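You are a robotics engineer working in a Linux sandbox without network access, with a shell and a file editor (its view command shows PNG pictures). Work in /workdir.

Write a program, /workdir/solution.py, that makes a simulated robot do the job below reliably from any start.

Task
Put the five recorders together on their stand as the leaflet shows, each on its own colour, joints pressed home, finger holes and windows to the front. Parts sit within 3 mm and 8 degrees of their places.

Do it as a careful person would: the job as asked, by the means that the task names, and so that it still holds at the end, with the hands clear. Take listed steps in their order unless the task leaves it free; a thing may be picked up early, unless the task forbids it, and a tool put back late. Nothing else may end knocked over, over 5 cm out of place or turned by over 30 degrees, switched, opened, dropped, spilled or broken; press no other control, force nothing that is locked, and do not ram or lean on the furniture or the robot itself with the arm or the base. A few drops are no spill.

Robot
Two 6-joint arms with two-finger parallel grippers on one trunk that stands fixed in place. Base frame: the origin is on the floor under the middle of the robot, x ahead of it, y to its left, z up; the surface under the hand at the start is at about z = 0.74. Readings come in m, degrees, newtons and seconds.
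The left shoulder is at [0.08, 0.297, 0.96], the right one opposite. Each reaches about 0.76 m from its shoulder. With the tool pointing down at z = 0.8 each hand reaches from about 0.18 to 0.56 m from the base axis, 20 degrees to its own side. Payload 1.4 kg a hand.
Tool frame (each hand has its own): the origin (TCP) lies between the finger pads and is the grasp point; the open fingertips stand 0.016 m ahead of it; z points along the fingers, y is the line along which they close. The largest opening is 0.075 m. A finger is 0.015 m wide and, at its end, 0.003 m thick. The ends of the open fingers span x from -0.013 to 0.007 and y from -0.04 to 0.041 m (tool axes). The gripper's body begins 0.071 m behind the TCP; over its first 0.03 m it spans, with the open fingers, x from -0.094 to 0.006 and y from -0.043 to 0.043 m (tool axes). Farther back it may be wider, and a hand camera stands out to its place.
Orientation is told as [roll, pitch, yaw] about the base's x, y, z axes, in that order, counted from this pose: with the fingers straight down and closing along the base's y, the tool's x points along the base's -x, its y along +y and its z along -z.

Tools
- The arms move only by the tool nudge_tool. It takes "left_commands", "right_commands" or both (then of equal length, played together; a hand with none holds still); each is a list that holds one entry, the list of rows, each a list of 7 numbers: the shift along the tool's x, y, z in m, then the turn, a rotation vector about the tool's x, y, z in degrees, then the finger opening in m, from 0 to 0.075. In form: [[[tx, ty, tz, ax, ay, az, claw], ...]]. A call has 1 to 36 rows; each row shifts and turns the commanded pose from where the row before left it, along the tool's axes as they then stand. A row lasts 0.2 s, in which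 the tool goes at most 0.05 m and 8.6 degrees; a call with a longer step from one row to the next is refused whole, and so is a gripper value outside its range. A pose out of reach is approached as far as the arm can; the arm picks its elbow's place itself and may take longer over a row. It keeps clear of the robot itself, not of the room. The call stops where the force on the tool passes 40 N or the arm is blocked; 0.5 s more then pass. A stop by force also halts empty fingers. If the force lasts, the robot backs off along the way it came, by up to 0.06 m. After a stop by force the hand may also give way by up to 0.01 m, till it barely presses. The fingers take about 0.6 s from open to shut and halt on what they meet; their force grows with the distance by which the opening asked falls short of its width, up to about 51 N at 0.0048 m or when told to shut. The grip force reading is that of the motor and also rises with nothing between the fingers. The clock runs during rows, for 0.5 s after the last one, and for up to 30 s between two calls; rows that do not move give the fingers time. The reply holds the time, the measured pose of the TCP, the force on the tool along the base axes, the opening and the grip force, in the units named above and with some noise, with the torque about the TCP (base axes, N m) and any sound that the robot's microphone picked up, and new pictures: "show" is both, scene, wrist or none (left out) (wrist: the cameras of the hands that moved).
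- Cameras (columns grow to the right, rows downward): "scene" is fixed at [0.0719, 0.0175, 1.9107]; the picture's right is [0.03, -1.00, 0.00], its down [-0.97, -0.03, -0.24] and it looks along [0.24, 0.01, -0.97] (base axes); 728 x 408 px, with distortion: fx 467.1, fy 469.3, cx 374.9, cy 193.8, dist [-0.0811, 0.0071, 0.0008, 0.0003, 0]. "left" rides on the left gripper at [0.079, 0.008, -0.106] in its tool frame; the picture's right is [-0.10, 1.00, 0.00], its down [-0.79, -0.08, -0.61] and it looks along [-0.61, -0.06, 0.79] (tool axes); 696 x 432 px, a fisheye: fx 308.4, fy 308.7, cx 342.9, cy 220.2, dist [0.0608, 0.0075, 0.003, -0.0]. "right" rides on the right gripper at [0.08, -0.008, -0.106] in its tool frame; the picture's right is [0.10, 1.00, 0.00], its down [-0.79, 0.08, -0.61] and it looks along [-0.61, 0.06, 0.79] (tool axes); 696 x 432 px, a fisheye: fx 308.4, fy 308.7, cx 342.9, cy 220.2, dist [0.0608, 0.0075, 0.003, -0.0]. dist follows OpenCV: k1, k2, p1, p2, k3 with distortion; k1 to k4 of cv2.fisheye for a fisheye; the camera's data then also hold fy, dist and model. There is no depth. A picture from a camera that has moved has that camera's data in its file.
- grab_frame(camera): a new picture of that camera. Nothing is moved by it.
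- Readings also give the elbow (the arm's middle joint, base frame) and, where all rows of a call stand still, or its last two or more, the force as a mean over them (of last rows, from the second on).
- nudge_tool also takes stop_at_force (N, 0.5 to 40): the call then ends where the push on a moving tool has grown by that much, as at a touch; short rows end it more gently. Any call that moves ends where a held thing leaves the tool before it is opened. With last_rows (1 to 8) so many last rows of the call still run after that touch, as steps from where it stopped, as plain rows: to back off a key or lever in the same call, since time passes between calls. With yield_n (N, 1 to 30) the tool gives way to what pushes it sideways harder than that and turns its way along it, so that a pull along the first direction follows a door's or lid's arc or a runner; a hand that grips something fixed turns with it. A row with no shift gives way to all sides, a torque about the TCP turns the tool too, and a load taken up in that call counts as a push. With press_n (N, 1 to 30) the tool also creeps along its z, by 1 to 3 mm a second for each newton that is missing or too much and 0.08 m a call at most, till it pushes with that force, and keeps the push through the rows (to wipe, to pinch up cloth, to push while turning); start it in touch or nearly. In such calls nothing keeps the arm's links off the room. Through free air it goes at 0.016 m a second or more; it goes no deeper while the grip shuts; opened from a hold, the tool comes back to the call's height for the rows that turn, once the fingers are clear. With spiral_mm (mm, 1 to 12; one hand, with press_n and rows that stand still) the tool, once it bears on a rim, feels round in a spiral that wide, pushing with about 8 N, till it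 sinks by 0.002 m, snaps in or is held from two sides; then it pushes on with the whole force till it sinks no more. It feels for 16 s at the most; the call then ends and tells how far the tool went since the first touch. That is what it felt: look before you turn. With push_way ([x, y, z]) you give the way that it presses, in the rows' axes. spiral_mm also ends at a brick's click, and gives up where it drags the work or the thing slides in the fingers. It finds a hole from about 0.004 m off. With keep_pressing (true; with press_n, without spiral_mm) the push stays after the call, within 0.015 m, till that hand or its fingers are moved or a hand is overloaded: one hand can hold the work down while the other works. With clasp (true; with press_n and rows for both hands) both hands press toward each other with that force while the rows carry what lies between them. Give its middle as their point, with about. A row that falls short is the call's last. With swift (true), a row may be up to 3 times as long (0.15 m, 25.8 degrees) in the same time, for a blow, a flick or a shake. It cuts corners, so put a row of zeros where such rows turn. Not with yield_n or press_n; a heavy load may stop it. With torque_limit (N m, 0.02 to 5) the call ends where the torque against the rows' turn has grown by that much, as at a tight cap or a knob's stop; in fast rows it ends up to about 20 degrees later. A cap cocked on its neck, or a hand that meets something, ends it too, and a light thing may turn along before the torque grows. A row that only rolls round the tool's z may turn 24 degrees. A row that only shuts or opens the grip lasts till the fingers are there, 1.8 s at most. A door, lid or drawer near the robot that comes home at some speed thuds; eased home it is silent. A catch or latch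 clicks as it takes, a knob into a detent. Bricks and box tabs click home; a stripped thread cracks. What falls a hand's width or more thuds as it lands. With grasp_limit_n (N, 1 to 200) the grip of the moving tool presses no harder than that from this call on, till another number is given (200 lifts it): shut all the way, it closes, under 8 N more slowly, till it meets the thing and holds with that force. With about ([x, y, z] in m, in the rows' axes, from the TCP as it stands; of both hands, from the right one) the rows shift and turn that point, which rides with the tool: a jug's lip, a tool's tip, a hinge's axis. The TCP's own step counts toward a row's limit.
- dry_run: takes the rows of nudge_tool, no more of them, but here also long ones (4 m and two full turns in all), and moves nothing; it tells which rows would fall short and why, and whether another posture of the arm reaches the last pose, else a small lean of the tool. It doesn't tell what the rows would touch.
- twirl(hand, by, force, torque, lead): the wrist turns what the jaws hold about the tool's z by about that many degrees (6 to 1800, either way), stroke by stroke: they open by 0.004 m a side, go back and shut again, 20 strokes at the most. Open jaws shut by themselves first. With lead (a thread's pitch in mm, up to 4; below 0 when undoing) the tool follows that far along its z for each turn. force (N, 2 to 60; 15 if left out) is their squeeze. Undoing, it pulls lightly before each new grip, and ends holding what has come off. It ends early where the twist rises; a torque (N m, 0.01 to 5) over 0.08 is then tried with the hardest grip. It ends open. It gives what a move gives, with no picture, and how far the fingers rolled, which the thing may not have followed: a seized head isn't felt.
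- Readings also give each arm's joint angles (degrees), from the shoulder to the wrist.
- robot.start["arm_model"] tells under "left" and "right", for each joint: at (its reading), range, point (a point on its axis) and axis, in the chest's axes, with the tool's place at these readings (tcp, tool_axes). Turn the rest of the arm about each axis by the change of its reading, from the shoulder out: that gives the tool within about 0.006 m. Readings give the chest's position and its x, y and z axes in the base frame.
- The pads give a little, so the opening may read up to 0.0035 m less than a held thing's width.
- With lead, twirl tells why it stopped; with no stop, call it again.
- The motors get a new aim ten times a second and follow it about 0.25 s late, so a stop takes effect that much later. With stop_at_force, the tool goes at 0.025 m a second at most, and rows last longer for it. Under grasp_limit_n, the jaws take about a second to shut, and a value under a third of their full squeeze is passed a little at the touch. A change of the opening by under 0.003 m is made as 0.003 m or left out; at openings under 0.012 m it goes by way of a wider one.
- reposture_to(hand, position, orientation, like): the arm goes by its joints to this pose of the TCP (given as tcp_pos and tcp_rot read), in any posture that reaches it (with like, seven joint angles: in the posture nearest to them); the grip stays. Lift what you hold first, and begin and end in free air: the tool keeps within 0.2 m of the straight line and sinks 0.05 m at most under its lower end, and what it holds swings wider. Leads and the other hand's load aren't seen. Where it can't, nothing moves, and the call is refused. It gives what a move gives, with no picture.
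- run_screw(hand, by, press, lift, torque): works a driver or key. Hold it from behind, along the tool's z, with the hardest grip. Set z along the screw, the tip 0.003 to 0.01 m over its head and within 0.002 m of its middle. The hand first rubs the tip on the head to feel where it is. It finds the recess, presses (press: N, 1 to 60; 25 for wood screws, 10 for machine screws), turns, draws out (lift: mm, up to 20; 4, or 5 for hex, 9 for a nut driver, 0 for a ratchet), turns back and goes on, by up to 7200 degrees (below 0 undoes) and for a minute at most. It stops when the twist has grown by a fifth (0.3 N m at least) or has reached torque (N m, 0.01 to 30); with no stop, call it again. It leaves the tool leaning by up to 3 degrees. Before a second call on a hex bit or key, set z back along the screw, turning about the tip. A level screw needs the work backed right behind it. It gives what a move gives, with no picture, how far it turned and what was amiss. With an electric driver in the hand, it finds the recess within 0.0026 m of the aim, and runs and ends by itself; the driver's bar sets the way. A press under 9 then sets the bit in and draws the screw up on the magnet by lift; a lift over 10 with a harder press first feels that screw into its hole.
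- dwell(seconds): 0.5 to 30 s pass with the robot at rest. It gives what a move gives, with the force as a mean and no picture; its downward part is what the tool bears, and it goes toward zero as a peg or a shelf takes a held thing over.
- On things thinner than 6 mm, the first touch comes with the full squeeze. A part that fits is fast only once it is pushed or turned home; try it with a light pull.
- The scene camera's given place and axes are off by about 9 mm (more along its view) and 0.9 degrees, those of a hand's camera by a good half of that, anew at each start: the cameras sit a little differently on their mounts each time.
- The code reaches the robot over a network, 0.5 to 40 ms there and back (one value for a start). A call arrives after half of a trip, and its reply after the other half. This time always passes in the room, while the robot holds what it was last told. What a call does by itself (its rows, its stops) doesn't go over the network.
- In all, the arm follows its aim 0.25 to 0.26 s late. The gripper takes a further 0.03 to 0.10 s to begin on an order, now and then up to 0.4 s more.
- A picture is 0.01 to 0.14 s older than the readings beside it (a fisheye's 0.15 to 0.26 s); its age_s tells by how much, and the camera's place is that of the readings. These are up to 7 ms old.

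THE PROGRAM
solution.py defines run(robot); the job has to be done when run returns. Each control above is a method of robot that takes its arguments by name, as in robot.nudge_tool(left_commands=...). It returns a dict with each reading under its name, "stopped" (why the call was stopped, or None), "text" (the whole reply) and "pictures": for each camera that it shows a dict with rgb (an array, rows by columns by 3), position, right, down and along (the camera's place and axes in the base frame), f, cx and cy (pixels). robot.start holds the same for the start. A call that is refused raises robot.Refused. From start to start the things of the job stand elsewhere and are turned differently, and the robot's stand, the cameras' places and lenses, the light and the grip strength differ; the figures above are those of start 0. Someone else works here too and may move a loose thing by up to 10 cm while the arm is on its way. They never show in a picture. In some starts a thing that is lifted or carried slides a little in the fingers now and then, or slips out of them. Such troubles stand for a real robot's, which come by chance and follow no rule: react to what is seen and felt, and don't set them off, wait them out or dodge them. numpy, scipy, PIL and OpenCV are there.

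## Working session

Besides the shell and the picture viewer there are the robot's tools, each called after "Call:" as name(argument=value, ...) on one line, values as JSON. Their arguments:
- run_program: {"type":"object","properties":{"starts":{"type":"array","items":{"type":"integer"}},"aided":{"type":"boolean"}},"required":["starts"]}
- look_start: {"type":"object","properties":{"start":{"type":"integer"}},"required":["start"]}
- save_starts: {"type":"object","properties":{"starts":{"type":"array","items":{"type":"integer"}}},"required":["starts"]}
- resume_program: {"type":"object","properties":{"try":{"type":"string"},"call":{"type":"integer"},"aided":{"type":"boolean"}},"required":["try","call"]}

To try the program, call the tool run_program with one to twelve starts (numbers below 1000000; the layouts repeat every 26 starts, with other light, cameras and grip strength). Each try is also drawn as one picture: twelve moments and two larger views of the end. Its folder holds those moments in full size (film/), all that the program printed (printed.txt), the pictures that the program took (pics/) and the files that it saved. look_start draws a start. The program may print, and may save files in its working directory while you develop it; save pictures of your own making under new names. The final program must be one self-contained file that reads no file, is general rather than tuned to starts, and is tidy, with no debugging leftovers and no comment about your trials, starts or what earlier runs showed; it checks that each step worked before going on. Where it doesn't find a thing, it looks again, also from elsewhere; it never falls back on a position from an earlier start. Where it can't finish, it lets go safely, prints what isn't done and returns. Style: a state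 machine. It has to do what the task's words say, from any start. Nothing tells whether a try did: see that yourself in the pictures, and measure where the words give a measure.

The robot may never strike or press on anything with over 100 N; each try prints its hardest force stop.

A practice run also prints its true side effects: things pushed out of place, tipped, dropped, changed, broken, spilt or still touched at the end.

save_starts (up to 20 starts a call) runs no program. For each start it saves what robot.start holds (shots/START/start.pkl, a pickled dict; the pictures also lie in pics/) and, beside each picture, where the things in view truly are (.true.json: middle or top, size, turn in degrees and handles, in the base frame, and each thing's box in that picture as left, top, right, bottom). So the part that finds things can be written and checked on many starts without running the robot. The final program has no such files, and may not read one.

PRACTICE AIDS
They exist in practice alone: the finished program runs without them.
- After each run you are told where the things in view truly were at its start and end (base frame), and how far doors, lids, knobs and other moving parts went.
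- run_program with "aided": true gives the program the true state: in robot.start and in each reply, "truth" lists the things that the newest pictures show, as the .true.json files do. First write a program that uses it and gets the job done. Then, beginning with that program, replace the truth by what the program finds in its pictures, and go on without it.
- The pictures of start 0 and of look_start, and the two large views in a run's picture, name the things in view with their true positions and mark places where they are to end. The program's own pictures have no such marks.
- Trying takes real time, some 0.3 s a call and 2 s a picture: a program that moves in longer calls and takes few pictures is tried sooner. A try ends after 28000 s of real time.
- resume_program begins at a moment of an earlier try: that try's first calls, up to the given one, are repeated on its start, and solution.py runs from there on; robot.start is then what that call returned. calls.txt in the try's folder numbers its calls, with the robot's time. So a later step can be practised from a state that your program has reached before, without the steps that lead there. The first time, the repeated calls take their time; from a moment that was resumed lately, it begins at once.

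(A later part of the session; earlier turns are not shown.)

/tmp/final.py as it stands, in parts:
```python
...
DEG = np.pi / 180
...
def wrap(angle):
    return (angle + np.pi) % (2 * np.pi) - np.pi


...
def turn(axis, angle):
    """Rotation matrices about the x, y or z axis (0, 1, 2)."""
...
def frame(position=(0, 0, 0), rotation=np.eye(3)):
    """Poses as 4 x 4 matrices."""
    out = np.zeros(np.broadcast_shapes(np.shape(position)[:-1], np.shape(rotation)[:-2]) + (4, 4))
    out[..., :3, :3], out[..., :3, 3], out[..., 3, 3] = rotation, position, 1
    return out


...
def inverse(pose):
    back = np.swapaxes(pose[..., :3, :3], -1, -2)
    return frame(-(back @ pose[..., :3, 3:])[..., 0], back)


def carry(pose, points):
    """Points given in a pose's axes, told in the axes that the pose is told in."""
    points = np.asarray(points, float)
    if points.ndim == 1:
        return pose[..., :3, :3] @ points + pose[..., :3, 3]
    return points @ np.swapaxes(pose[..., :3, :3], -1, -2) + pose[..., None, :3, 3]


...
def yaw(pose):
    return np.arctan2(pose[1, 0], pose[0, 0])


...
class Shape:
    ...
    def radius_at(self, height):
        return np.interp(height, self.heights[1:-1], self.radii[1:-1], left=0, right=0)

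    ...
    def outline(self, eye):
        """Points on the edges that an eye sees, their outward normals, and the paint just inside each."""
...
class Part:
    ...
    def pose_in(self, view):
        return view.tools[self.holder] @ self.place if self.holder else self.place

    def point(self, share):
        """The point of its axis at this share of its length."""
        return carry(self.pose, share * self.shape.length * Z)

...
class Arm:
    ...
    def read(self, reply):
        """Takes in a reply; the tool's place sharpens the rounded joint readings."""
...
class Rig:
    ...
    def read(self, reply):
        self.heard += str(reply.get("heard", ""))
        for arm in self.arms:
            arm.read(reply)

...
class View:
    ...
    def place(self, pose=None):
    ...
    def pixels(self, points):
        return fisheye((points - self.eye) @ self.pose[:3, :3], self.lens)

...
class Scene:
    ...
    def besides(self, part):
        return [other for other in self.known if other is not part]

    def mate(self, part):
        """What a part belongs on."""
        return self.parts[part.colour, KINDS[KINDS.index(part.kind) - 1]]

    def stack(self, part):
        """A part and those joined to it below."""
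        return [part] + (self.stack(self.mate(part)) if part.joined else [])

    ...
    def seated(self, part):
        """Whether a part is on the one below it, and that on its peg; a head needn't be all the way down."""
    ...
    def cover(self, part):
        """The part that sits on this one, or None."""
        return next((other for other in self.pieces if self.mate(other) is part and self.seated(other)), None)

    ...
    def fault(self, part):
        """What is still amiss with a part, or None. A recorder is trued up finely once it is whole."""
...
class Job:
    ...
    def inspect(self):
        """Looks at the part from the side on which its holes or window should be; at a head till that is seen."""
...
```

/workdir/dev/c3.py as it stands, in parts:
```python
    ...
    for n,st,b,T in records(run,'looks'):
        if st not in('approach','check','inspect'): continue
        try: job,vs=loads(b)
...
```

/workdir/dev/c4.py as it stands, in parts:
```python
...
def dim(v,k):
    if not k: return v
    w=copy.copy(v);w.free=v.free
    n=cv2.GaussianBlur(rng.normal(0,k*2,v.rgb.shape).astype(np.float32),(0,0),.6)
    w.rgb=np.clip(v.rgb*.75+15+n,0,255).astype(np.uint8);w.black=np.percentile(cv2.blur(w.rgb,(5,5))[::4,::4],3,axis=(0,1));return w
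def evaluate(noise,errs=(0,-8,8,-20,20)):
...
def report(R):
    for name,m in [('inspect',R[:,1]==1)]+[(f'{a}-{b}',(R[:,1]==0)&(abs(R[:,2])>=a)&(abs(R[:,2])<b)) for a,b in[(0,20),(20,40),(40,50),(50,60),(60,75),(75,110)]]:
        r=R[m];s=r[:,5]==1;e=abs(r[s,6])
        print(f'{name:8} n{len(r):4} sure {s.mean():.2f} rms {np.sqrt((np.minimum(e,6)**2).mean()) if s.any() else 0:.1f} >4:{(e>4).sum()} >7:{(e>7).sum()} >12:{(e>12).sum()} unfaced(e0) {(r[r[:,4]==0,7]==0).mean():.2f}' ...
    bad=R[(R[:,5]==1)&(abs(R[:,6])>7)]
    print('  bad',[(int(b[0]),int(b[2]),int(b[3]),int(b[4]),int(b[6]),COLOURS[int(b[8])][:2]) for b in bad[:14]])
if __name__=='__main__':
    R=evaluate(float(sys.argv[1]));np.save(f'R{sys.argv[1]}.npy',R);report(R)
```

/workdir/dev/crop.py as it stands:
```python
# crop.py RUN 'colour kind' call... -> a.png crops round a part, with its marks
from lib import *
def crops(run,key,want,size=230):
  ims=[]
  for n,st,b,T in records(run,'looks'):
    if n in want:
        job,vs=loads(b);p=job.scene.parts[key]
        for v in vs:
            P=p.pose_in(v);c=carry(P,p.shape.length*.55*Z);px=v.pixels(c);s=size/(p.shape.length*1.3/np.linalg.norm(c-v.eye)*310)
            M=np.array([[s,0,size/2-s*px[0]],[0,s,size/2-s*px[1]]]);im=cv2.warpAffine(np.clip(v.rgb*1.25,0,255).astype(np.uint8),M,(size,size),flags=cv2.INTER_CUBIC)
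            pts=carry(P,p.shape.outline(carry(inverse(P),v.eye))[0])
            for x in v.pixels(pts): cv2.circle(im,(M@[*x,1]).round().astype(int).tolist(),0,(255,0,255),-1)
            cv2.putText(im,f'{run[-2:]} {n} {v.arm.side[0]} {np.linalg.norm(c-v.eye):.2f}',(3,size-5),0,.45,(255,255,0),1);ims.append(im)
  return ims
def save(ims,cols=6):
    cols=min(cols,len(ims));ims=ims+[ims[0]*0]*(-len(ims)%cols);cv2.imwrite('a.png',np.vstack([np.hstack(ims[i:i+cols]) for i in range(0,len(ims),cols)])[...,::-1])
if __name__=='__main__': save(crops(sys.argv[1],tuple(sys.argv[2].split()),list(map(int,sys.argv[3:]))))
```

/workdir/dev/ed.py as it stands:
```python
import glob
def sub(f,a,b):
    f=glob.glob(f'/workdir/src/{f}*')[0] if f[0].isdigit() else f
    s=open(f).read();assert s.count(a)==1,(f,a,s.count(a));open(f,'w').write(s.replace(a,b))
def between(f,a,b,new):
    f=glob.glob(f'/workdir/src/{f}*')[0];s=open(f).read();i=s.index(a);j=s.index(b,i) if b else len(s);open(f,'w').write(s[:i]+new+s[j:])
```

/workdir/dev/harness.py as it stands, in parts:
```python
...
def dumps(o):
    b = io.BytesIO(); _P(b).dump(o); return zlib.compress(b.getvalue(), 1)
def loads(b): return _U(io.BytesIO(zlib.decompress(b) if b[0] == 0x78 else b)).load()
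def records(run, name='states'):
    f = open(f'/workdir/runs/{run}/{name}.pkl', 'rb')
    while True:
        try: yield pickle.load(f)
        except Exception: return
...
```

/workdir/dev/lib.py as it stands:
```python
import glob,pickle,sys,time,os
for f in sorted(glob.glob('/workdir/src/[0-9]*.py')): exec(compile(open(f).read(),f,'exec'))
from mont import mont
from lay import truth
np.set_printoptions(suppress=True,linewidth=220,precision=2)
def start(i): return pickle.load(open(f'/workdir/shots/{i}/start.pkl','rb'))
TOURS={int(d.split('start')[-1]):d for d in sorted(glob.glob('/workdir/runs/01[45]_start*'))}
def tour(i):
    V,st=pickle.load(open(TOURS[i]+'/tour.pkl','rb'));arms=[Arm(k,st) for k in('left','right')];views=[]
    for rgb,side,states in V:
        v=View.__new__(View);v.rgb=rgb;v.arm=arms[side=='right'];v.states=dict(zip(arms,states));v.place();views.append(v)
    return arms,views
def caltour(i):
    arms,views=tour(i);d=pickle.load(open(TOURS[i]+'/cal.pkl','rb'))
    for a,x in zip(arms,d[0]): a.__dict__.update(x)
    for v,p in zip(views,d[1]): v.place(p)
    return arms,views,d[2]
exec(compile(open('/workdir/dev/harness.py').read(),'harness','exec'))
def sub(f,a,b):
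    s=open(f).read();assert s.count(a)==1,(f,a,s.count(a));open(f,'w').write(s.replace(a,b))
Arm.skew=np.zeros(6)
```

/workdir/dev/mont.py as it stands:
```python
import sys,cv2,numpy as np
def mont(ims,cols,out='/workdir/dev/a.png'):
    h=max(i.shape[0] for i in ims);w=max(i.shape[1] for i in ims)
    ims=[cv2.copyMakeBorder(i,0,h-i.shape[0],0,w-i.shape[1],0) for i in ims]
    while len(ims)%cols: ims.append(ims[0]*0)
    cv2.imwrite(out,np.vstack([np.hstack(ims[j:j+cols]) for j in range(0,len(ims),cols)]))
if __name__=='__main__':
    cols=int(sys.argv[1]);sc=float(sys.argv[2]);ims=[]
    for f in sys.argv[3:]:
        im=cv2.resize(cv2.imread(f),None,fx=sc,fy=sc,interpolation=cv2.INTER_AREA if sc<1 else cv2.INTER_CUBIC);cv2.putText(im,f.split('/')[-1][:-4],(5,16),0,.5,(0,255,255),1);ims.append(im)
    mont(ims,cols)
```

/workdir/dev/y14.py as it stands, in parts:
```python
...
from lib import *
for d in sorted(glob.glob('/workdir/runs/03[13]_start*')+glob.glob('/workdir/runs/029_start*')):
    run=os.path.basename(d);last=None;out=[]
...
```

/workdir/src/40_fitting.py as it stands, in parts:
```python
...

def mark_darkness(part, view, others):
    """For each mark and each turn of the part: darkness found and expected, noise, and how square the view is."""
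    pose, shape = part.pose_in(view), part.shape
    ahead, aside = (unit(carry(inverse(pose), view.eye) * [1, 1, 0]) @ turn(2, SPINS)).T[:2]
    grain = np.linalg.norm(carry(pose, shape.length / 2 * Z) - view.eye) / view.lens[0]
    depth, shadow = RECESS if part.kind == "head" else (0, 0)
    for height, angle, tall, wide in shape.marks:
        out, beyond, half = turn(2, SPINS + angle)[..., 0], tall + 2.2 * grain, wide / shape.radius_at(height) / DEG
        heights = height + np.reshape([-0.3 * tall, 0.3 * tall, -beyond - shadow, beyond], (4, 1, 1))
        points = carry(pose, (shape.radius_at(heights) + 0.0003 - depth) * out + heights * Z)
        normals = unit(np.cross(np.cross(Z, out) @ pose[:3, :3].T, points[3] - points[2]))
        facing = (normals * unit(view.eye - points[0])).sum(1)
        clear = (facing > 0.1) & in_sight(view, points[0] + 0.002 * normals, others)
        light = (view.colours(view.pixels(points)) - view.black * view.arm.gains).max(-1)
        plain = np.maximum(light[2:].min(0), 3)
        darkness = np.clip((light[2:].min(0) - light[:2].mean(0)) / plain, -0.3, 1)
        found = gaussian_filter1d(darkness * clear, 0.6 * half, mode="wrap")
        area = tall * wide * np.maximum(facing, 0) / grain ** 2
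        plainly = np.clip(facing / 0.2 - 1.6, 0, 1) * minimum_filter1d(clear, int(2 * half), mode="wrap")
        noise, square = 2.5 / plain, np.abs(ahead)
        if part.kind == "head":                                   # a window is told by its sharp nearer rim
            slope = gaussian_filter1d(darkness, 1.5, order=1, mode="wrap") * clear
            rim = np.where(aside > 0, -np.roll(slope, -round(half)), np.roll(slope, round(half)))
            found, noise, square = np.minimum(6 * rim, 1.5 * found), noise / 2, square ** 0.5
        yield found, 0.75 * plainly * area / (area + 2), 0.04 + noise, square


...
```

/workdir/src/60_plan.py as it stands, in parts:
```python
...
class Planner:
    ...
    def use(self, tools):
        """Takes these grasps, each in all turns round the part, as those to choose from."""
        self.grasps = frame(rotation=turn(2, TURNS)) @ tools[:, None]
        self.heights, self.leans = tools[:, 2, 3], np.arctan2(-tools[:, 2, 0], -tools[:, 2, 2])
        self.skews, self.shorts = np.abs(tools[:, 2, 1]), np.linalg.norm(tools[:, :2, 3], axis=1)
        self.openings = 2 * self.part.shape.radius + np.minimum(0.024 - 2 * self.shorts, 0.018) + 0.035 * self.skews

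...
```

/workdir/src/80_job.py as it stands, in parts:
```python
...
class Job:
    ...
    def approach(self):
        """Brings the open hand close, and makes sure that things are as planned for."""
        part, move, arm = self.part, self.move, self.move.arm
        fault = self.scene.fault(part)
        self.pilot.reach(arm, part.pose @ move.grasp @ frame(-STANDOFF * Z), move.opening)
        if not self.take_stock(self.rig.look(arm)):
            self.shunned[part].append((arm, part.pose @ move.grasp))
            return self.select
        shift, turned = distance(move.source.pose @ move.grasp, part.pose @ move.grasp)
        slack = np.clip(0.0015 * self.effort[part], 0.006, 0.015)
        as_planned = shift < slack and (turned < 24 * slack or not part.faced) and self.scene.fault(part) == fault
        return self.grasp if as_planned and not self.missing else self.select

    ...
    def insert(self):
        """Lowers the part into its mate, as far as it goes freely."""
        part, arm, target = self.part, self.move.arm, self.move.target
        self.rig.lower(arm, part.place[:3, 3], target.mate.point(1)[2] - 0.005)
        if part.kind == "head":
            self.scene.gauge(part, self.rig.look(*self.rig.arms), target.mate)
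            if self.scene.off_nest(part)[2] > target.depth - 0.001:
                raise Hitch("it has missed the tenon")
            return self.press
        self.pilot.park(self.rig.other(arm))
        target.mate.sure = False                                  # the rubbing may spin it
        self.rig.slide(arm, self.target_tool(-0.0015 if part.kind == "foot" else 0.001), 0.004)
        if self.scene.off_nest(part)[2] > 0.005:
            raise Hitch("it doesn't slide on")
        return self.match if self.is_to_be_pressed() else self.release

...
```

View /workdir/dev/a.png

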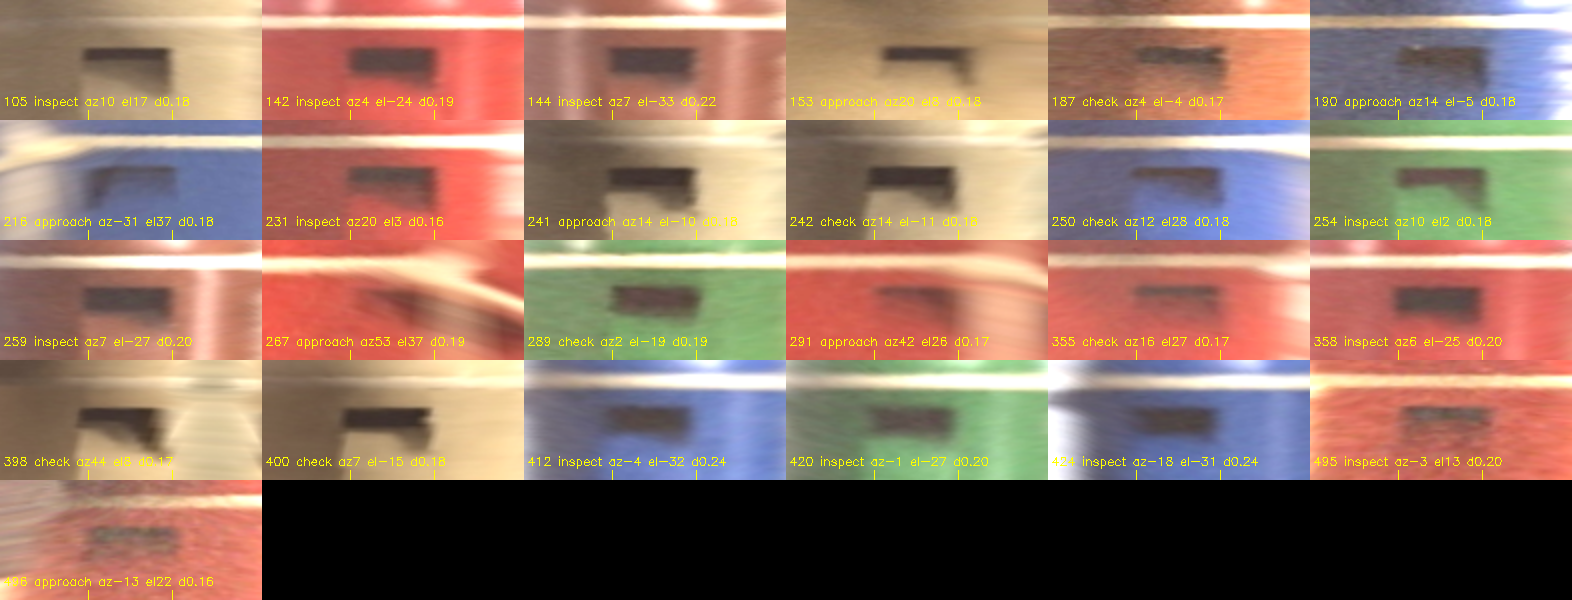

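```bash
cd /workdir/dev && cat > c6.py <<'E'
from c4 import *
import c4,inspect
src=inspect.getsource(lib.mark_darkness)
old=src[src.index('        if part.kind == "head":                                   # a window'):src.index('        yield found')]
V={}
V['base']=old
V['a']='''        if part.kind == "head":
            slope = gaussian_filter1d(darkness, 1.5, order=1, mode="wrap") * clear
            sm = gaussian_filter1d(darkness * clear, 4, mode="wrap")
            h=round(half)
            rim = np.where(aside > 0, -np.roll(slope, -h), np.roll(slope, h))
            inner = np.where(aside > 0, np.roll(sm, -h+8)-np.roll(sm,-h-8), np.roll(sm, h-8)-np.roll(sm,h+8))
            found, noise = np.min([6 * rim, 1.5 * found,1.5*inner],0), noise / 2
'''
V['b']='''        if part.kind == "head":
            slope = gaussian_filter1d(darkness, 2.5, order=1, mode="wrap") * clear
            h=round(half)
            rim = np.where(aside > 0, -np.roll(slope, -h), np.roll(slope, h))
            found, noise = np.min([8 * rim, 1.5 * found],0), noise / 2
'''
V['c']='''        if part.kind == "head":
            slope = gaussian_filter1d(darkness, 2.5, order=1, mode="wrap") * clear
            h=round(half); w=np.clip(0.5+aside,0,1)
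            rim = (1-w)*np.roll(slope, h) - w*np.roll(slope, -h)
            found, noise = np.min([8 * rim, 1.5 * found],0), noise / 2
'''
V['d']='''        if part.kind == "head":
            slope = gaussian_filter1d(darkness, 2.5, order=1, mode="wrap") * clear
            sm = gaussian_filter1d(darkness * clear, 4, mode="wrap")
            h=round(half); w=np.clip(0.5+aside,0,1)
            rim = (1-w)*np.roll(slope, h) - w*np.roll(slope, -h)
            found, noise = np.min([8 * rim, 2*minimum_filter1d(sm,h,mode="wrap")],0), noise / 2
'''
V['e']=V['c'].replace('2.5','3.5').replace('8 * rim','10.5 * rim')
V['f']=V['c'].replace('1.5 * found','2 * found')
exec(open('c6v.py').read()) if os.path.exists('c6v.py') else 0
if __name__=='__main__':
  for k in sys.argv[2:]:
    exec(V[k] if V[k].startswith('def') else src.replace(old,V[k]),lib.__dict__);c4.rng=np.random.default_rng(1);print('==',k);R=evaluate(float(sys.argv[1]),(0,-12,20));report(R)
E
python c6.py 0 a b c d e f > a.txt & python c6.py 3.5 base a b c d e f > b.txt; wait; paste <(cut -c1-60 a.txt | grep -v bad) <(tail -n +10 b.txt | grep -v bad| cut -c15-80); head -9 b.txt | cut -c1-80; grep bad b.txt | cut -c1-220
```

```text
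== a	
inspect  n 504 sure 0.97 rms 1.5 >4:5 >7:0 >12:0 unfaced(e0)	 sure 0.97 rms 1.9 >4:28 >7:0 >12:0 unfaced(e0) 0.00
0-20     n 303 sure 0.99 rms 1.7 >4:6 >7:0 >12:0 unfaced(e0)	 sure 1.00 rms 2.1 >4:18 >7:3 >12:0 unfaced(e0) 0.00
20-40    n 126 sure 0.98 rms 1.8 >4:3 >7:0 >12:0 unfaced(e0)	 sure 0.98 rms 2.0 >4:5 >7:0 >12:0 unfaced(e0) 0.00
40-50    n  78 sure 0.88 rms 1.5 >4:3 >7:0 >12:0 unfaced(e0)	 sure 0.91 rms 2.2 >4:7 >7:2 >12:0 unfaced(e0) 0.00
50-60    n  30 sure 0.00 rms 0.0 >4:0 >7:0 >12:0 unfaced(e0)	 sure 0.00 rms 0.0 >4:0 >7:0 >12:0 unfaced(e0) 0.00
60-75    n 132 sure 0.00 rms 0.0 >4:0 >7:0 >12:0 unfaced(e0)	 sure 0.00 rms 0.0 >4:0 >7:0 >12:0 unfaced(e0) 0.00
75-110   n 300 sure 0.00 rms 0.0 >4:0 >7:0 >12:0 unfaced(e0)	 sure 0.00 rms 0.0 >4:0 >7:0 >12:0 unfaced(e0) 0.00
== b	
inspect  n 504 sure 0.97 rms 1.5 >4:1 >7:0 >12:0 unfaced(e0)	 sure 0.97 rms 1.8 >4:14 >7:0 >12:0 unfaced(e0) 0.00
0-20     n 303 sure 1.00 rms 1.6 >4:4 >7:0 >12:0 unfaced(e0)	 sure 1.00 rms 1.9 >4:16 >7:0 >12:0 unfaced(e0) 0.00
20-40    n 126 sure 0.98 rms 1.7 >4:3 >7:0 >12:0 unfaced(e0)	 sure 0.98 rms 1.9 >4:5 >7:0 >12:0 unfaced(e0) 0.00
40-50    n  78 sure 0.96 rms 1.4 >4:3 >7:0 >12:0 unfaced(e0)	 sure 0.91 rms 1.8 >4:5 >7:0 >12:0 unfaced(e0) 0.00
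50-60    n  30 sure 0.00 rms 0.0 >4:0 >7:0 >12:0 unfaced(e0)	 sure 0.03 rms 6.0 >4:1 >7:1 >12:0 unfaced(e0) 0.00
60-75    n 132 sure 0.00 rms 0.0 >4:0 >7:0 >12:0 unfaced(e0)	 sure 0.01 rms 6.0 >4:1 >7:1 >12:1 unfaced(e0) 0.00
75-110   n 300 sure 0.00 rms 0.0 >4:0 >7:0 >12:0 unfaced(e0)	 sure 0.00 rms 0.0 >4:0 >7:0 >12:0 unfaced(e0) 0.00
== c	
inspect  n 504 sure 0.97 rms 1.3 >4:0 >7:0 >12:0 unfaced(e0)	 sure 0.97 rms 1.4 >4:3 >7:0 >12:0 unfaced(e0) 0.00
0-20     n 303 sure 1.00 rms 1.4 >4:3 >7:0 >12:0 unfaced(e0)	 sure 1.00 rms 1.7 >4:5 >7:0 >12:0 unfaced(e0) 0.00
20-40    n 126 sure 0.98 rms 1.7 >4:3 >7:0 >12:0 unfaced(e0)	 sure 0.98 rms 1.9 >4:5 >7:0 >12:0 unfaced(e0) 0.00
40-50    n  78 sure 0.96 rms 1.4 >4:3 >7:0 >12:0 unfaced(e0)	 sure 0.91 rms 1.8 >4:5 >7:0 >12:0 unfaced(e0) 0.00
50-60    n  30 sure 0.00 rms 0.0 >4:0 >7:0 >12:0 unfaced(e0)	 sure 0.03 rms 6.0 >4:1 >7:1 >12:0 unfaced(e0) 0.00
60-75    n 132 sure 0.00 rms 0.0 >4:0 >7:0 >12:0 unfaced(e0)	 sure 0.01 rms 6.0 >4:1 >7:1 >12:1 unfaced(e0) 0.00
75-110   n 300 sure 0.00 rms 0.0 >4:0 >7:0 >12:0 unfaced(e0)	 sure 0.00 rms 0.0 >4:0 >7:0 >12:0 unfaced(e0) 0.00
== d	
inspect  n 504 sure 0.97 rms 1.3 >4:0 >7:0 >12:0 unfaced(e0)	 sure 0.97 rms 1.4 >4:3 >7:0 >12:0 unfaced(e0) 0.00
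0-20     n 303 sure 1.00 rms 1.4 >4:3 >7:0 >12:0 unfaced(e0)	 sure 1.00 rms 1.7 >4:5 >7:0 >12:0 unfaced(e0) 0.00
20-40    n 126 sure 0.98 rms 1.7 >4:3 >7:0 >12:0 unfaced(e0)	 sure 0.98 rms 1.9 >4:5 >7:0 >12:0 unfaced(e0) 0.00
40-50    n  78 sure 0.96 rms 1.5 >4:3 >7:0 >12:0 unfaced(e0)	 sure 0.94 rms 1.9 >4:5 >7:0 >12:0 unfaced(e0) 0.00
50-60    n  30 sure 0.00 rms 0.0 >4:0 >7:0 >12:0 unfaced(e0)	 sure 0.00 rms 0.0 >4:0 >7:0 >12:0 unfaced(e0) 0.00
60-75    n 132 sure 0.00 rms 0.0 >4:0 >7:0 >12:0 unfaced(e0)	 sure 0.00 rms 0.0 >4:0 >7:0 >12:0 unfaced(e0) 0.00
75-110   n 300 sure 0.00 rms 0.0 >4:0 >7:0 >12:0 unfaced(e0)	 sure 0.00 rms 0.0 >4:0 >7:0 >12:0 unfaced(e0) 0.00
== e	
inspect  n 504 sure 0.97 rms 1.3 >4:0 >7:0 >12:0 unfaced(e0)	 sure 0.97 rms 1.4 >4:3 >7:0 >12:0 unfaced(e0) 0.00
0-20     n 303 sure 1.00 rms 1.4 >4:3 >7:0 >12:0 unfaced(e0)	 sure 1.00 rms 1.6 >4:7 >7:0 >12:0 unfaced(e0) 0.00
20-40    n 126 sure 0.98 rms 1.7 >4:3 >7:0 >12:0 unfaced(e0)	 sure 0.98 rms 1.8 >4:3 >7:0 >12:0 unfaced(e0) 0.00
40-50    n  78 sure 0.96 rms 1.5 >4:3 >7:0 >12:0 unfaced(e0)	 sure 0.94 rms 1.7 >4:3 >7:0 >12:0 unfaced(e0) 0.00
50-60    n  30 sure 0.00 rms 0.0 >4:0 >7:0 >12:0 unfaced(e0)	 sure 0.03 rms 6.0 >4:1 >7:0 >12:0 unfaced(e0) 0.00
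60-75    n 132 sure 0.00 rms 0.0 >4:0 >7:0 >12:0 unfaced(e0)	 sure 0.00 rms 0.0 >4:0 >7:0 >12:0 unfaced(e0) 0.00
75-110   n 300 sure 0.00 rms 0.0 >4:0 >7:0 >12:0 unfaced(e0)	 sure 0.00 rms 0.0 >4:0 >7:0 >12:0 unfaced(e0) 0.00
== f	
inspect  n 504 sure 0.97 rms 1.3 >4:0 >7:0 >12:0 unfaced(e0)	 sure 0.97 rms 1.4 >4:3 >7:0 >12:0 unfaced(e0) 0.00
0-20     n 303 sure 1.00 rms 1.4 >4:3 >7:0 >12:0 unfaced(e0)	 sure 1.00 rms 1.7 >4:5 >7:0 >12:0 unfaced(e0) 0.00
20-40    n 126 sure 0.98 rms 1.7 >4:3 >7:0 >12:0 unfaced(e0)	 sure 0.98 rms 1.9 >4:5 >7:0 >12:0 unfaced(e0) 0.00
40-50    n  78 sure 0.96 rms 1.4 >4:3 >7:0 >12:0 unfaced(e0)	 sure 0.91 rms 1.9 >4:5 >7:0 >12:0 unfaced(e0) 0.00
50-60    n  30 sure 0.00 rms 0.0 >4:0 >7:0 >12:0 unfaced(e0)	 sure 0.03 rms 6.0 >4:1 >7:1 >12:0 unfaced(e0) 0.00
60-75    n 132 sure 0.00 rms 0.0 >4:0 >7:0 >12:0 unfaced(e0)	 sure 0.02 rms 6.0 >4:2 >7:2 >12:2 unfaced(e0) 0.00
75-110   n 300 sure 0.00 rms 0.0 >4:0 >7:0 >12:0 unfaced(e0)	 sure 0.00 rms 0.0 >4:0 >7:0 >12:0 unfaced(e0) 0.00
== base
inspect  n 504 sure 0.97 rms 1.9 >4:29 >7:1 >12:1 unfaced(e0) 0.00
0-20     n 303 sure 0.99 rms 2.1 >4:20 >7:3 >12:0 unfaced(e0) 0.00
20-40    n 126 sure 0.98 rms 2.1 >4:5 >7:0 >12:0 unfaced(e0) 0.00
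40-50    n  78 sure 0.92 rms 2.2 >4:7 >7:2 >12:0 unfaced(e0) 0.00
50-60    n  30 sure 0.80 rms 2.1 >4:1 >7:1 >12:0 unfaced(e0) 0.00
60-75    n 132 sure 0.27 rms 5.2 >4:27 >7:22 >12:17 unfaced(e0) 0.00
75-110   n 300 sure 0.00 rms 6.0 >4:1 >7:1 >12:0 unfaced(e0) 0.00
  bad [(61, 64, 26, -12, -15, 're'), (122, -73, 3, 0, 15, 'gr'), (122, -73, 3, 2
  bad [(61, 64, 26, -12, -15, 're'), (122, -73, 3, 0, 15, 'gr'), (122, -73, 3, 20, 15, 'gr'), (142, 4, -23, 20, 17, 're'), (160, -72, 10, 0, 16, 'br'), (160, -72, 10, -12, 16, 'br'), (160, -72, 10, 20, 16, 'br'), (165, -
  bad [(355, 16, 26, 20, -7, 're'), (417, 13, 26, -12, -7, 'gr'), (417, 13, 26, 20, -7, 'gr'), (430, 44, 26, 0, -7, 're'), (430, 44, 26, -12, -7, 're')]
  bad [(267, 53, 36, -12, -7, 're'), (446, -70, 6, 20, 25, 'gr')]
  bad [(267, 53, 36, -12, -7, 're'), (446, -70, 6, 20, 25, 'gr')]
  bad []
  bad []
  bad [(161, -73, 10, 20, 28, 'br'), (267, 53, 36, -12, -7, 're'), (446, -70, 6, 20, 26, 'gr')]
```

```bash
cd /workdir/dev && cat > c6v.py <<'E'
V['g']=V['d'].replace('2.5','3').replace('8 * rim','9 * rim')
E
python c6.py 6 g e > a.txt & python c6.py 5 g base > b.txt; wait; cut -c1-200 a.txt b.txt
```

```text
== g
inspect  n 504 sure 0.97 rms 1.8 >4:22 >7:2 >12:0 unfaced(e0) 0.00
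0-20     n 303 sure 1.00 rms 1.9 >4:16 >7:3 >12:0 unfaced(e0) 0.00
20-40    n 126 sure 0.95 rms 2.1 >4:8 >7:1 >12:1 unfaced(e0) 0.00
40-50    n  78 sure 0.92 rms 2.2 >4:6 >7:0 >12:0 unfaced(e0) 0.00
50-60    n  30 sure 0.10 rms 4.4 >4:2 >7:0 >12:0 unfaced(e0) 0.00
60-75    n 132 sure 0.00 rms 0.0 >4:0 >7:0 >12:0 unfaced(e0) 0.00
75-110   n 300 sure 0.00 rms 0.0 >4:0 >7:0 >12:0 unfaced(e0) 0.00
  bad [(248, -8, 10, 0, -8, 'bl'), (248, -8, 10, 20, -8, 'bl'), (249, 13, 27, 0, -8, 'bl'), (249, 13, 27, 20, -8, 'bl'), (417, 13, 26, -12, -8, 'gr'), (439, -32, 9, -12, -13, 'br')]
== e
inspect  n 504 sure 0.97 rms 1.8 >4:18 >7:3 >12:0 unfaced(e0) 0.00
0-20     n 303 sure 1.00 rms 1.8 >4:12 >7:1 >12:0 unfaced(e0) 0.00
20-40    n 126 sure 0.95 rms 2.1 >4:7 >7:0 >12:0 unfaced(e0) 0.00
40-50    n  78 sure 0.91 rms 2.0 >4:6 >7:0 >12:0 unfaced(e0) 0.00
50-60    n  30 sure 0.10 rms 5.1 >4:2 >7:2 >12:0 unfaced(e0) 0.00
60-75    n 132 sure 0.00 rms 0.0 >4:0 >7:0 >12:0 unfaced(e0) 0.00
75-110   n 300 sure 0.00 rms 0.0 >4:0 >7:0 >12:0 unfaced(e0) 0.00
  bad [(248, -8, 10, 0, -8, 'bl'), (248, -8, 10, -12, -7, 'bl'), (248, -8, 10, 20, -8, 'bl'), (267, 53, 36, 0, -7, 're'), (267, 53, 36, -12, -7, 're'), (417, 13, 26, -12, -9, 'gr')]
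== g
inspect  n 504 sure 0.97 rms 1.6 >4:9 >7:0 >12:0 unfaced(e0) 0.00
0-20     n 303 sure 1.00 rms 1.8 >4:14 >7:0 >12:0 unfaced(e0) 0.00
20-40    n 126 sure 0.97 rms 2.0 >4:7 >7:0 >12:0 unfaced(e0) 0.00
40-50    n  78 sure 0.90 rms 2.1 >4:6 >7:0 >12:0 unfaced(e0) 0.00
50-60    n  30 sure 0.00 rms 0.0 >4:0 >7:0 >12:0 unfaced(e0) 0.00
60-75    n 132 sure 0.00 rms 0.0 >4:0 >7:0 >12:0 unfaced(e0) 0.00
75-110   n 300 sure 0.00 rms 0.0 >4:0 >7:0 >12:0 unfaced(e0) 0.00
  bad []
== base
inspect  n 504 sure 0.97 rms 2.2 >4:42 >7:6 >12:3 unfaced(e0) 0.00
0-20     n 303 sure 0.99 rms 2.3 >4:25 >7:7 >12:2 unfaced(e0) 0.00
20-40    n 126 sure 0.98 rms 2.5 >4:17 >7:2 >12:0 unfaced(e0) 0.00
40-50    n  78 sure 0.99 rms 3.0 >4:15 >7:3 >12:0 unfaced(e0) 0.00
50-60    n  30 sure 0.83 rms 2.5 >4:2 >7:2 >12:0 unfaced(e0) 0.00
60-75    n 132 sure 0.33 rms 5.5 >4:37 >7:33 >12:20 unfaced(e0) 0.00
75-110   n 300 sure 0.01 rms 6.0 >4:4 >7:4 >12:4 unfaced(e0) 0.00
  bad [(42, 13, 28, 0, -18, 'bl'), (61, 64, 26, 0, -15, 're'), (61, 64, 26, -12, -15, 're'), (61, 64, 26, 20, -15, 're'), (63, -4, -22, 0, 14, 're'), (63, -4, -22, -12, 14, 're'), (63, -4, -22, 20, 14
```

```bash
cd /workdir/dev && python - <<'E'
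from ed import *
sub('40','''        noise, square = 2.5 / plain, np.abs(ahead)
        if part.kind == "head":                                   # a window is told by its sharp nearer rim
            slope = gaussian_filter1d(darkness, 1.5, order=1, mode="wrap") * clear
            rim = np.where(aside > 0, -np.roll(slope, -round(half)), np.roll(slope, round(half)))
            found, noise, square = np.minimum(6 * rim, 1.5 * found), noise / 2, square ** 0.5
        yield found, 0.75 * plainly * area / (area + 2), 0.04 + noise, square
''','''        noise = 2.5 / plain
        if part.kind == "head":
            found, noise = window_darkness(darkness, clear, round(half), aside), noise / 2
        yield found, 0.75 * plainly * area / (area + 2), 0.04 + noise, np.abs(ahead)
''')
sub('40','''def mark_darkness(''','''def window_darkness(darkness, clear, half, aside):
    """A window is dark all across and has sharp rims; seen from the side, only the nearer rim lies true."""
    slope = gaussian_filter1d(darkness, 3.5, order=1, mode="wrap") * clear
    share = np.clip(0.5 + aside, 0, 1)
    rims = (1 - share) * np.roll(slope, half) - share * np.roll(slope, -half)
    across = minimum_filter1d(gaussian_filter1d(darkness * clear, 4, mode="wrap"), half, mode="wrap")
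    return np.minimum(10.5 * rims, 2 * across)


def mark_darkness(''')
sub('60','np.minimum(0.024 - 2 * self.shorts, 0.018) + 0.035 * self.skews','np.clip(0.024 - 2 * self.shorts, 0.004, 0.018) + 0.035 * self.skews')
sub('60','''        self.openings = 2 * self.part.shape.radius + np.clip(0.024 - 2 * self.shorts, 0.004, 0.018) + 0.035 * self.skews
''','''        play = np.clip(0.024 - 2 * self.shorts, 0.004, 0.018) + 0.035 * self.skews
        self.openings = 2 * self.part.shape.radius + play
''')
sub('80','''        fault = self.scene.fault(part)
        self.pilot.reach''','''        fault, sure = self.scene.fault(part), part.sure
        self.pilot.reach''')
sub('80','''        return self.grasp if as_planned and not self.missing else self.select''','''        return self.grasp if as_planned and part.sure >= sure and not self.missing else self.select''')
E
python c1.py | grep -E "sup"; python c4.py 4 > a.txt & cat > c7.py <<'E'
# dataset of feet/bodies as faced in match/check/inspect/approach/align/lift, with true yaw
from lib import *
out=[]
for d in sorted(glob.glob('/workdir/runs/03[13]_start*')):
    run=os.path.basename(d)
    for n,st,b,T in records(run,'looks'):
        if st not in('approach','check','inspect','match','align','insert'): continue
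        job,vs=loads(b);p=job.part;sc=job.scene
        if p is None or p.place is None: continue
        if st in('approach','check','inspect') and not sc.seated(p): continue
        ps=sc.stack(p)+(sc.stack(sc.mate(p)) if st in('match','align','insert') and not p.joined else [])
        for q in ps:
            if q.kind not in('foot','body') or st in('align','insert') and q is p: continue
            t=T.get(str(q))
            if not t or t['n']!=n or abs(t['tilt'])>8: continue
            out.append((run,n,st+'/'+p.kind,replace(q),np.radians(t['yaw']-90),vs,[replace(o) for o in sc.besides(q)],not(q.joined or sc.cover(q) and sc.cover(q).joined)))
print(Counter((o[2],o[3].kind) for o in out))
open('fb.pkl','wb').write(dumps(out))
E
python c7.py; wait; cut -c1-200 a.txt
```

```text
607_left -60 sup 0.53 outline -63 face False -63 faced True world 94 az 156
607_left -45 sup 0.53 outline -42 face False 178 faced False world -26 az 156
607_left -25 sup 0.52 outline -25 face False 178 faced False world -26 az 156
607_left 25 sup 0.56 outline 27 face False 178 faced False world -26 az 156
607_left 45 sup 0.56 outline 43 face False 43 faced True world -160 az 156
607_left 60 sup 0.57 outline 55 face False 55 faced True world -149 az 156
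614_left 25 sup 0.58 outline 25 face False 171 faced False world -23 az 166
614_left 45 sup 0.59 outline 48 face False 48 faced True world -146 az 166
614_left 60 sup 0.60 outline 58 face False 58 faced True world -136 az 166
616_left 25 sup 0.53 outline 24 face False 165 faced False world 1 az -165
616_left 45 sup 0.57 outline 44 face False 44 faced True world -121 az -165
616_left 60 sup 0.55 outline 63 face False 63 faced True world -102 az -165
621_left 25 sup 0.47 outline 24 face True 41 faced True world -126 az -166
621_left 45 sup 0.45 outline 46 face True 41 faced True world -126 az -166
621_left 60 sup 0.46 outline 60 face True 41 faced True world -126 az -166
642_left 25 sup 0.47 outline 22 face False 139 faced False world -64 az 157
642_left 45 sup 0.49 outline 41 face True 41 faced True world -162 az 157
642_left 60 sup 0.48 outline 59 face False 59 faced True world -144 az 157
Counter({('align/body', 'foot'): 226, ('align/head', 'body'): 163, ('align/head', 'foot'): 163, ('check/foot', 'foot'): 127, ('match/body', 'body'): 119, ('match/body', 'foot'): 119, ('check/head', 'body'): 102, ('check/head', 'foot'): 102, ('inspect/foot', 'foot'): 100, ('inspect/head', 'body'): 95, ('inspect/head', 'foot'): 95, ('check/body', 'body'): 90, ('check/body', 'foot'): 78, ('insert/head', 'body'): 73, ('insert/head', 'foot'): 73, ('approach/foot', 'foot'): 58, ('approach/head', 'body'): 35, ('approach/head', 'foot'): 35, ('inspect/body', 'body'): 20, ('approach/body', 'body'): 19, ('inspect/body', 'foot'): 12, ('approach/body', 'foot'): 5})
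inspect  n 840 sure 0.97 rms 1.5 >4:5 >7:0 >12:0 unfaced(e0) 0.00
0-20     n 505 sure 1.00 rms 1.7 >4:15 >7:0 >12:0 unfaced(e0) 0.00
20-40    n 210 sure 0.98 rms 1.8 >4:8 >7:0 >12:0 unfaced(e0) 0.00
40-50    n 130 sure 0.94 rms 1.8 >4:5 >7:0 >12:0 unfaced(e0) 0.00
50-60    n  50 sure 0.06 rms 5.8 >4:3 >7:0 >12:0 unfaced(e0) 0.00
60-75    n 220 sure 0.00 rms 0.0 >4:0 >7:0 >12:0 unfaced(e0) 0.00
75-110   n 500 sure 0.00 rms 0.0 >4:0 >7:0 >12:0 unfaced(e0) 0.00
  bad []
```

```bash
cd /workdir/dev; cat > c8.py <<'E'
from c4 import *
D=loads(open('fb.pkl','rb').read())
def evaluate(noise,errs=(0,12)):
    R=[];memo={}
    for i,(run,n,st,p,ty,vs,others,faint) in enumerate(D):
        if memo.get('k')!=(run,n): memo={'k':(run,n),'v':[dim(v,noise) for v in vs]}
        for v in vs: v.__dict__.pop('free',0) if noise else 0
        off=min(abs(wrap(ty-np.arctan2(*(v.eye-p.point(.6))[1::-1]))/DEG) for v in vs)
        for e in errs:
            e*=(-1)**i
            q=replace(p,place=p.place@frame(rotation=turn(2,ty+e*DEG-yaw(p.pose))),faced=True,sure=False,doubt=0.)
            s=lib._face(q,memo['v'],others,faintly=faint)
            R.append((i,st+':'+p.kind,off,e,s,wrap(yaw(q.pose)-ty)/DEG,q.faced,p.colour))
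        for v in vs: v.__dict__.pop('free',0)
    return R
def report(R):
    for k in sorted({r[1] for r in R}):
        r=[x for x in R if x[1]==k];e=np.array([abs(x[5]) for x in r if x[4]]);w=[x for x in r if not x[4] and x[6] and x[3]==0 and abs(x[5])>5]
        print(f'{k:20} n{len(r):4} sure {len(e)/len(r):.2f} rms {np.sqrt((np.minimum(e,6)**2).mean()) if len(e) else 0:.1f} >4:{(e>4).sum()} >7:{(e>7).sum()} >12:{(e>12).sum()} wrongly moved {len(w)} unfaced {sum(not x[6] and x[3]==0 for x in r)}',[(x[0],int(x[2]),x[3],int(x[5]),x[7][:2]) for x in r if x[4] and abs(x[5])>7 or x in w][:4])
if __name__=='__main__': report(evaluate(float(sys.argv[1])))
E
python c8.py 0 > a.txt & python c8.py 3.5 > b.txt; wait; cut -c1-200 a.txt b.txt
```

```text
align/body:foot      n 452 sure 0.28 rms 1.6 >4:4 >7:0 >12:0 wrongly moved 0 unfaced 1 []
align/head:body      n 326 sure 0.54 rms 2.0 >4:12 >7:0 >12:0 wrongly moved 0 unfaced 0 []
align/head:foot      n 326 sure 0.02 rms 2.1 >4:0 >7:0 >12:0 wrongly moved 0 unfaced 0 []
approach/body:body   n  38 sure 0.37 rms 0.9 >4:0 >7:0 >12:0 wrongly moved 0 unfaced 0 []
approach/body:foot   n  10 sure 0.20 rms 1.5 >4:0 >7:0 >12:0 wrongly moved 0 unfaced 0 []
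approach/foot:foot   n 116 sure 0.21 rms 2.2 >4:2 >7:2 >12:2 wrongly moved 0 unfaced 3 [(253, 21, 0, -37, 'cr'), (253, 21, -12, -36, 'cr')]
approach/head:body   n  70 sure 0.80 rms 1.4 >4:0 >7:0 >12:0 wrongly moved 0 unfaced 0 []
approach/head:foot   n  70 sure 0.00 rms 0.0 >4:0 >7:0 >12:0 wrongly moved 0 unfaced 0 []
check/body:body      n 180 sure 0.76 rms 1.6 >4:4 >7:0 >12:0 wrongly moved 0 unfaced 0 []
check/body:foot      n 156 sure 0.11 rms 0.6 >4:0 >7:0 >12:0 wrongly moved 0 unfaced 0 []
check/foot:foot      n 254 sure 0.30 rms 2.1 >4:7 >7:2 >12:2 wrongly moved 0 unfaced 0 [(248, 30, 0, -37, 'cr'), (248, 30, 12, -64, 'cr')]
check/head:body      n 204 sure 0.55 rms 2.1 >4:7 >7:3 >12:3 wrongly moved 1 unfaced 0 [(802, 74, 0, 10, 'bl'), (901, 52, 0, 176, 'cr'), (901, 52, -12, 176, 'cr'), (1486, 23, 0, 179, 'cr')]
check/head:foot      n 204 sure 0.00 rms 0.0 >4:0 >7:0 >12:0 wrongly moved 0 unfaced 0 []
insert/head:body     n 146 sure 0.57 rms 1.7 >4:0 >7:0 >12:0 wrongly moved 0 unfaced 0 []
insert/head:foot     n 146 sure 0.00 rms 0.0 >4:0 >7:0 >12:0 wrongly moved 0 unfaced 0 []
inspect/body:body    n  40 sure 0.90 rms 1.4 >4:0 >7:0 >12:0 wrongly moved 0 unfaced 0 []
inspect/body:foot    n  24 sure 0.83 rms 1.9 >4:2 >7:0 >12:0 wrongly moved 0 unfaced 0 []
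inspect/foot:foot    n 200 sure 0.68 rms 1.9 >4:9 >7:0 >12:0 wrongly moved 0 unfaced 1 []
inspect/head:body    n 190 sure 0.98 rms 1.3 >4:1 >7:1 >12:1 wrongly moved 0 unfaced 0 [(794, 12, 12, 179, 'br')]
inspect/head:foot    n 190 sure 0.39 rms 1.8 >4:2 >7:0 >12:0 wrongly moved 0 unfaced 0 []
match/body:body      n 238 sure 0.92 rms 1.1 >4:0 >7:0 >12:0 wrongly moved 0 unfaced 1 []
match/body:foot      n 238 sure 0.56 rms 1.7 >4:3 >7:0 >12:0 wrongly moved 0 unfaced 0 []
```

```bash
cd /workdir/dev && python c8.py 3.5 | cut -c1-220; cat > c9.py <<'E'
from c8 import *
from crop import save
ims=[];size=260
for i in map(int,sys.argv[1:]):
    run,n,st,p,ty,vs,others,faint=D[i]
    for v in vs:
        P=p.pose_in(v);P=P@frame(rotation=turn(2,ty-yaw(P)));c=carry(P,p.shape.length*.55*Z);px=v.pixels(c);s=size/(p.shape.length*1.2/np.linalg.norm(c-v.eye)*310)
        M=np.array([[s,0,size/2-s*px[0]],[0,s,size/2-s*px[1]]]);im=cv2.warpAffine(np.clip(v.rgb*1.25,0,255).astype(np.uint8),M,(size,size),flags=cv2.INTER_CUBIC)
        for x in v.pixels(carry(P,p.shape.outline(carry(inverse(P),v.eye))[0]))[::2]: cv2.circle(im,(M@[*x,1]).round().astype(int).tolist(),0,(255,0,255),-1)
        for h,a,*_ in p.shape.marks: cv2.circle(im,(M@[*v.pixels(carry(P,turn(2,a)[:,0]*p.shape.radius_at(h)+h*Z)),1]).round().astype(int).tolist(),1,(0,255,255),-1)
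        cv2.putText(im,f'{i} {run[2:]} {n} {st}',(3,size-5),0,.4,(255,255,0),1);ims.append(im)
save(ims)
E
python c9.py 248 253 802 901 1486 794
```

```text
align/body:foot      n 452 sure 0.28 rms 1.6 >4:4 >7:0 >12:0 wrongly moved 0 unfaced 1 []
align/head:body      n 326 sure 0.54 rms 2.0 >4:12 >7:0 >12:0 wrongly moved 0 unfaced 0 []
align/head:foot      n 326 sure 0.02 rms 2.1 >4:0 >7:0 >12:0 wrongly moved 0 unfaced 0 []
approach/body:body   n  38 sure 0.37 rms 0.9 >4:0 >7:0 >12:0 wrongly moved 0 unfaced 0 []
approach/body:foot   n  10 sure 0.20 rms 1.5 >4:0 >7:0 >12:0 wrongly moved 0 unfaced 0 []
approach/foot:foot   n 116 sure 0.21 rms 2.2 >4:2 >7:2 >12:2 wrongly moved 0 unfaced 3 [(253, 21, 0, -37, 'cr'), (253, 21, -12, -36, 'cr')]
approach/head:body   n  70 sure 0.80 rms 1.4 >4:0 >7:0 >12:0 wrongly moved 0 unfaced 0 []
approach/head:foot   n  70 sure 0.00 rms 0.0 >4:0 >7:0 >12:0 wrongly moved 0 unfaced 0 []
check/body:body      n 180 sure 0.76 rms 1.6 >4:4 >7:0 >12:0 wrongly moved 0 unfaced 0 []
check/body:foot      n 156 sure 0.11 rms 0.6 >4:0 >7:0 >12:0 wrongly moved 0 unfaced 0 []
check/foot:foot      n 254 sure 0.30 rms 2.1 >4:7 >7:2 >12:2 wrongly moved 0 unfaced 0 [(248, 30, 0, -37, 'cr'), (248, 30, 12, -64, 'cr')]
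check/head:body      n 204 sure 0.55 rms 2.1 >4:7 >7:3 >12:3 wrongly moved 1 unfaced 0 [(802, 74, 0, 10, 'bl'), (901, 52, 0, 176, 'cr'), (901, 52, -12, 176, 'cr'), (1486, 23, 0, 179, 'cr')]
check/head:foot      n 204 sure 0.00 rms 0.0 >4:0 >7:0 >12:0 wrongly moved 0 unfaced 0 []
insert/head:body     n 146 sure 0.57 rms 1.7 >4:0 >7:0 >12:0 wrongly moved 0 unfaced 0 []
insert/head:foot     n 146 sure 0.00 rms 0.0 >4:0 >7:0 >12:0 wrongly moved 0 unfaced 0 []
inspect/body:body    n  40 sure 0.90 rms 1.4 >4:0 >7:0 >12:0 wrongly moved 0 unfaced 0 []
inspect/body:foot    n  24 sure 0.83 rms 1.9 >4:2 >7:0 >12:0 wrongly moved 0 unfaced 0 []
inspect/foot:foot    n 200 sure 0.68 rms 1.9 >4:9 >7:0 >12:0 wrongly moved 0 unfaced 1 []
inspect/head:body    n 190 sure 0.98 rms 1.3 >4:1 >7:1 >12:1 wrongly moved 0 unfaced 0 [(794, 12, 12, 179, 'br')]
inspect/head:foot    n 190 sure 0.39 rms 1.8 >4:2 >7:0 >12:0 wrongly moved 0 unfaced 0 []
match/body:body      n 238 sure 0.92 rms 1.1 >4:0 >7:0 >12:0 wrongly moved 0 unfaced 1 []
match/body:foot      n 238 sure 0.56 rms 1.7 >4:3 >7:0 >12:0 wrongly moved 0 unfaced 0 []
```

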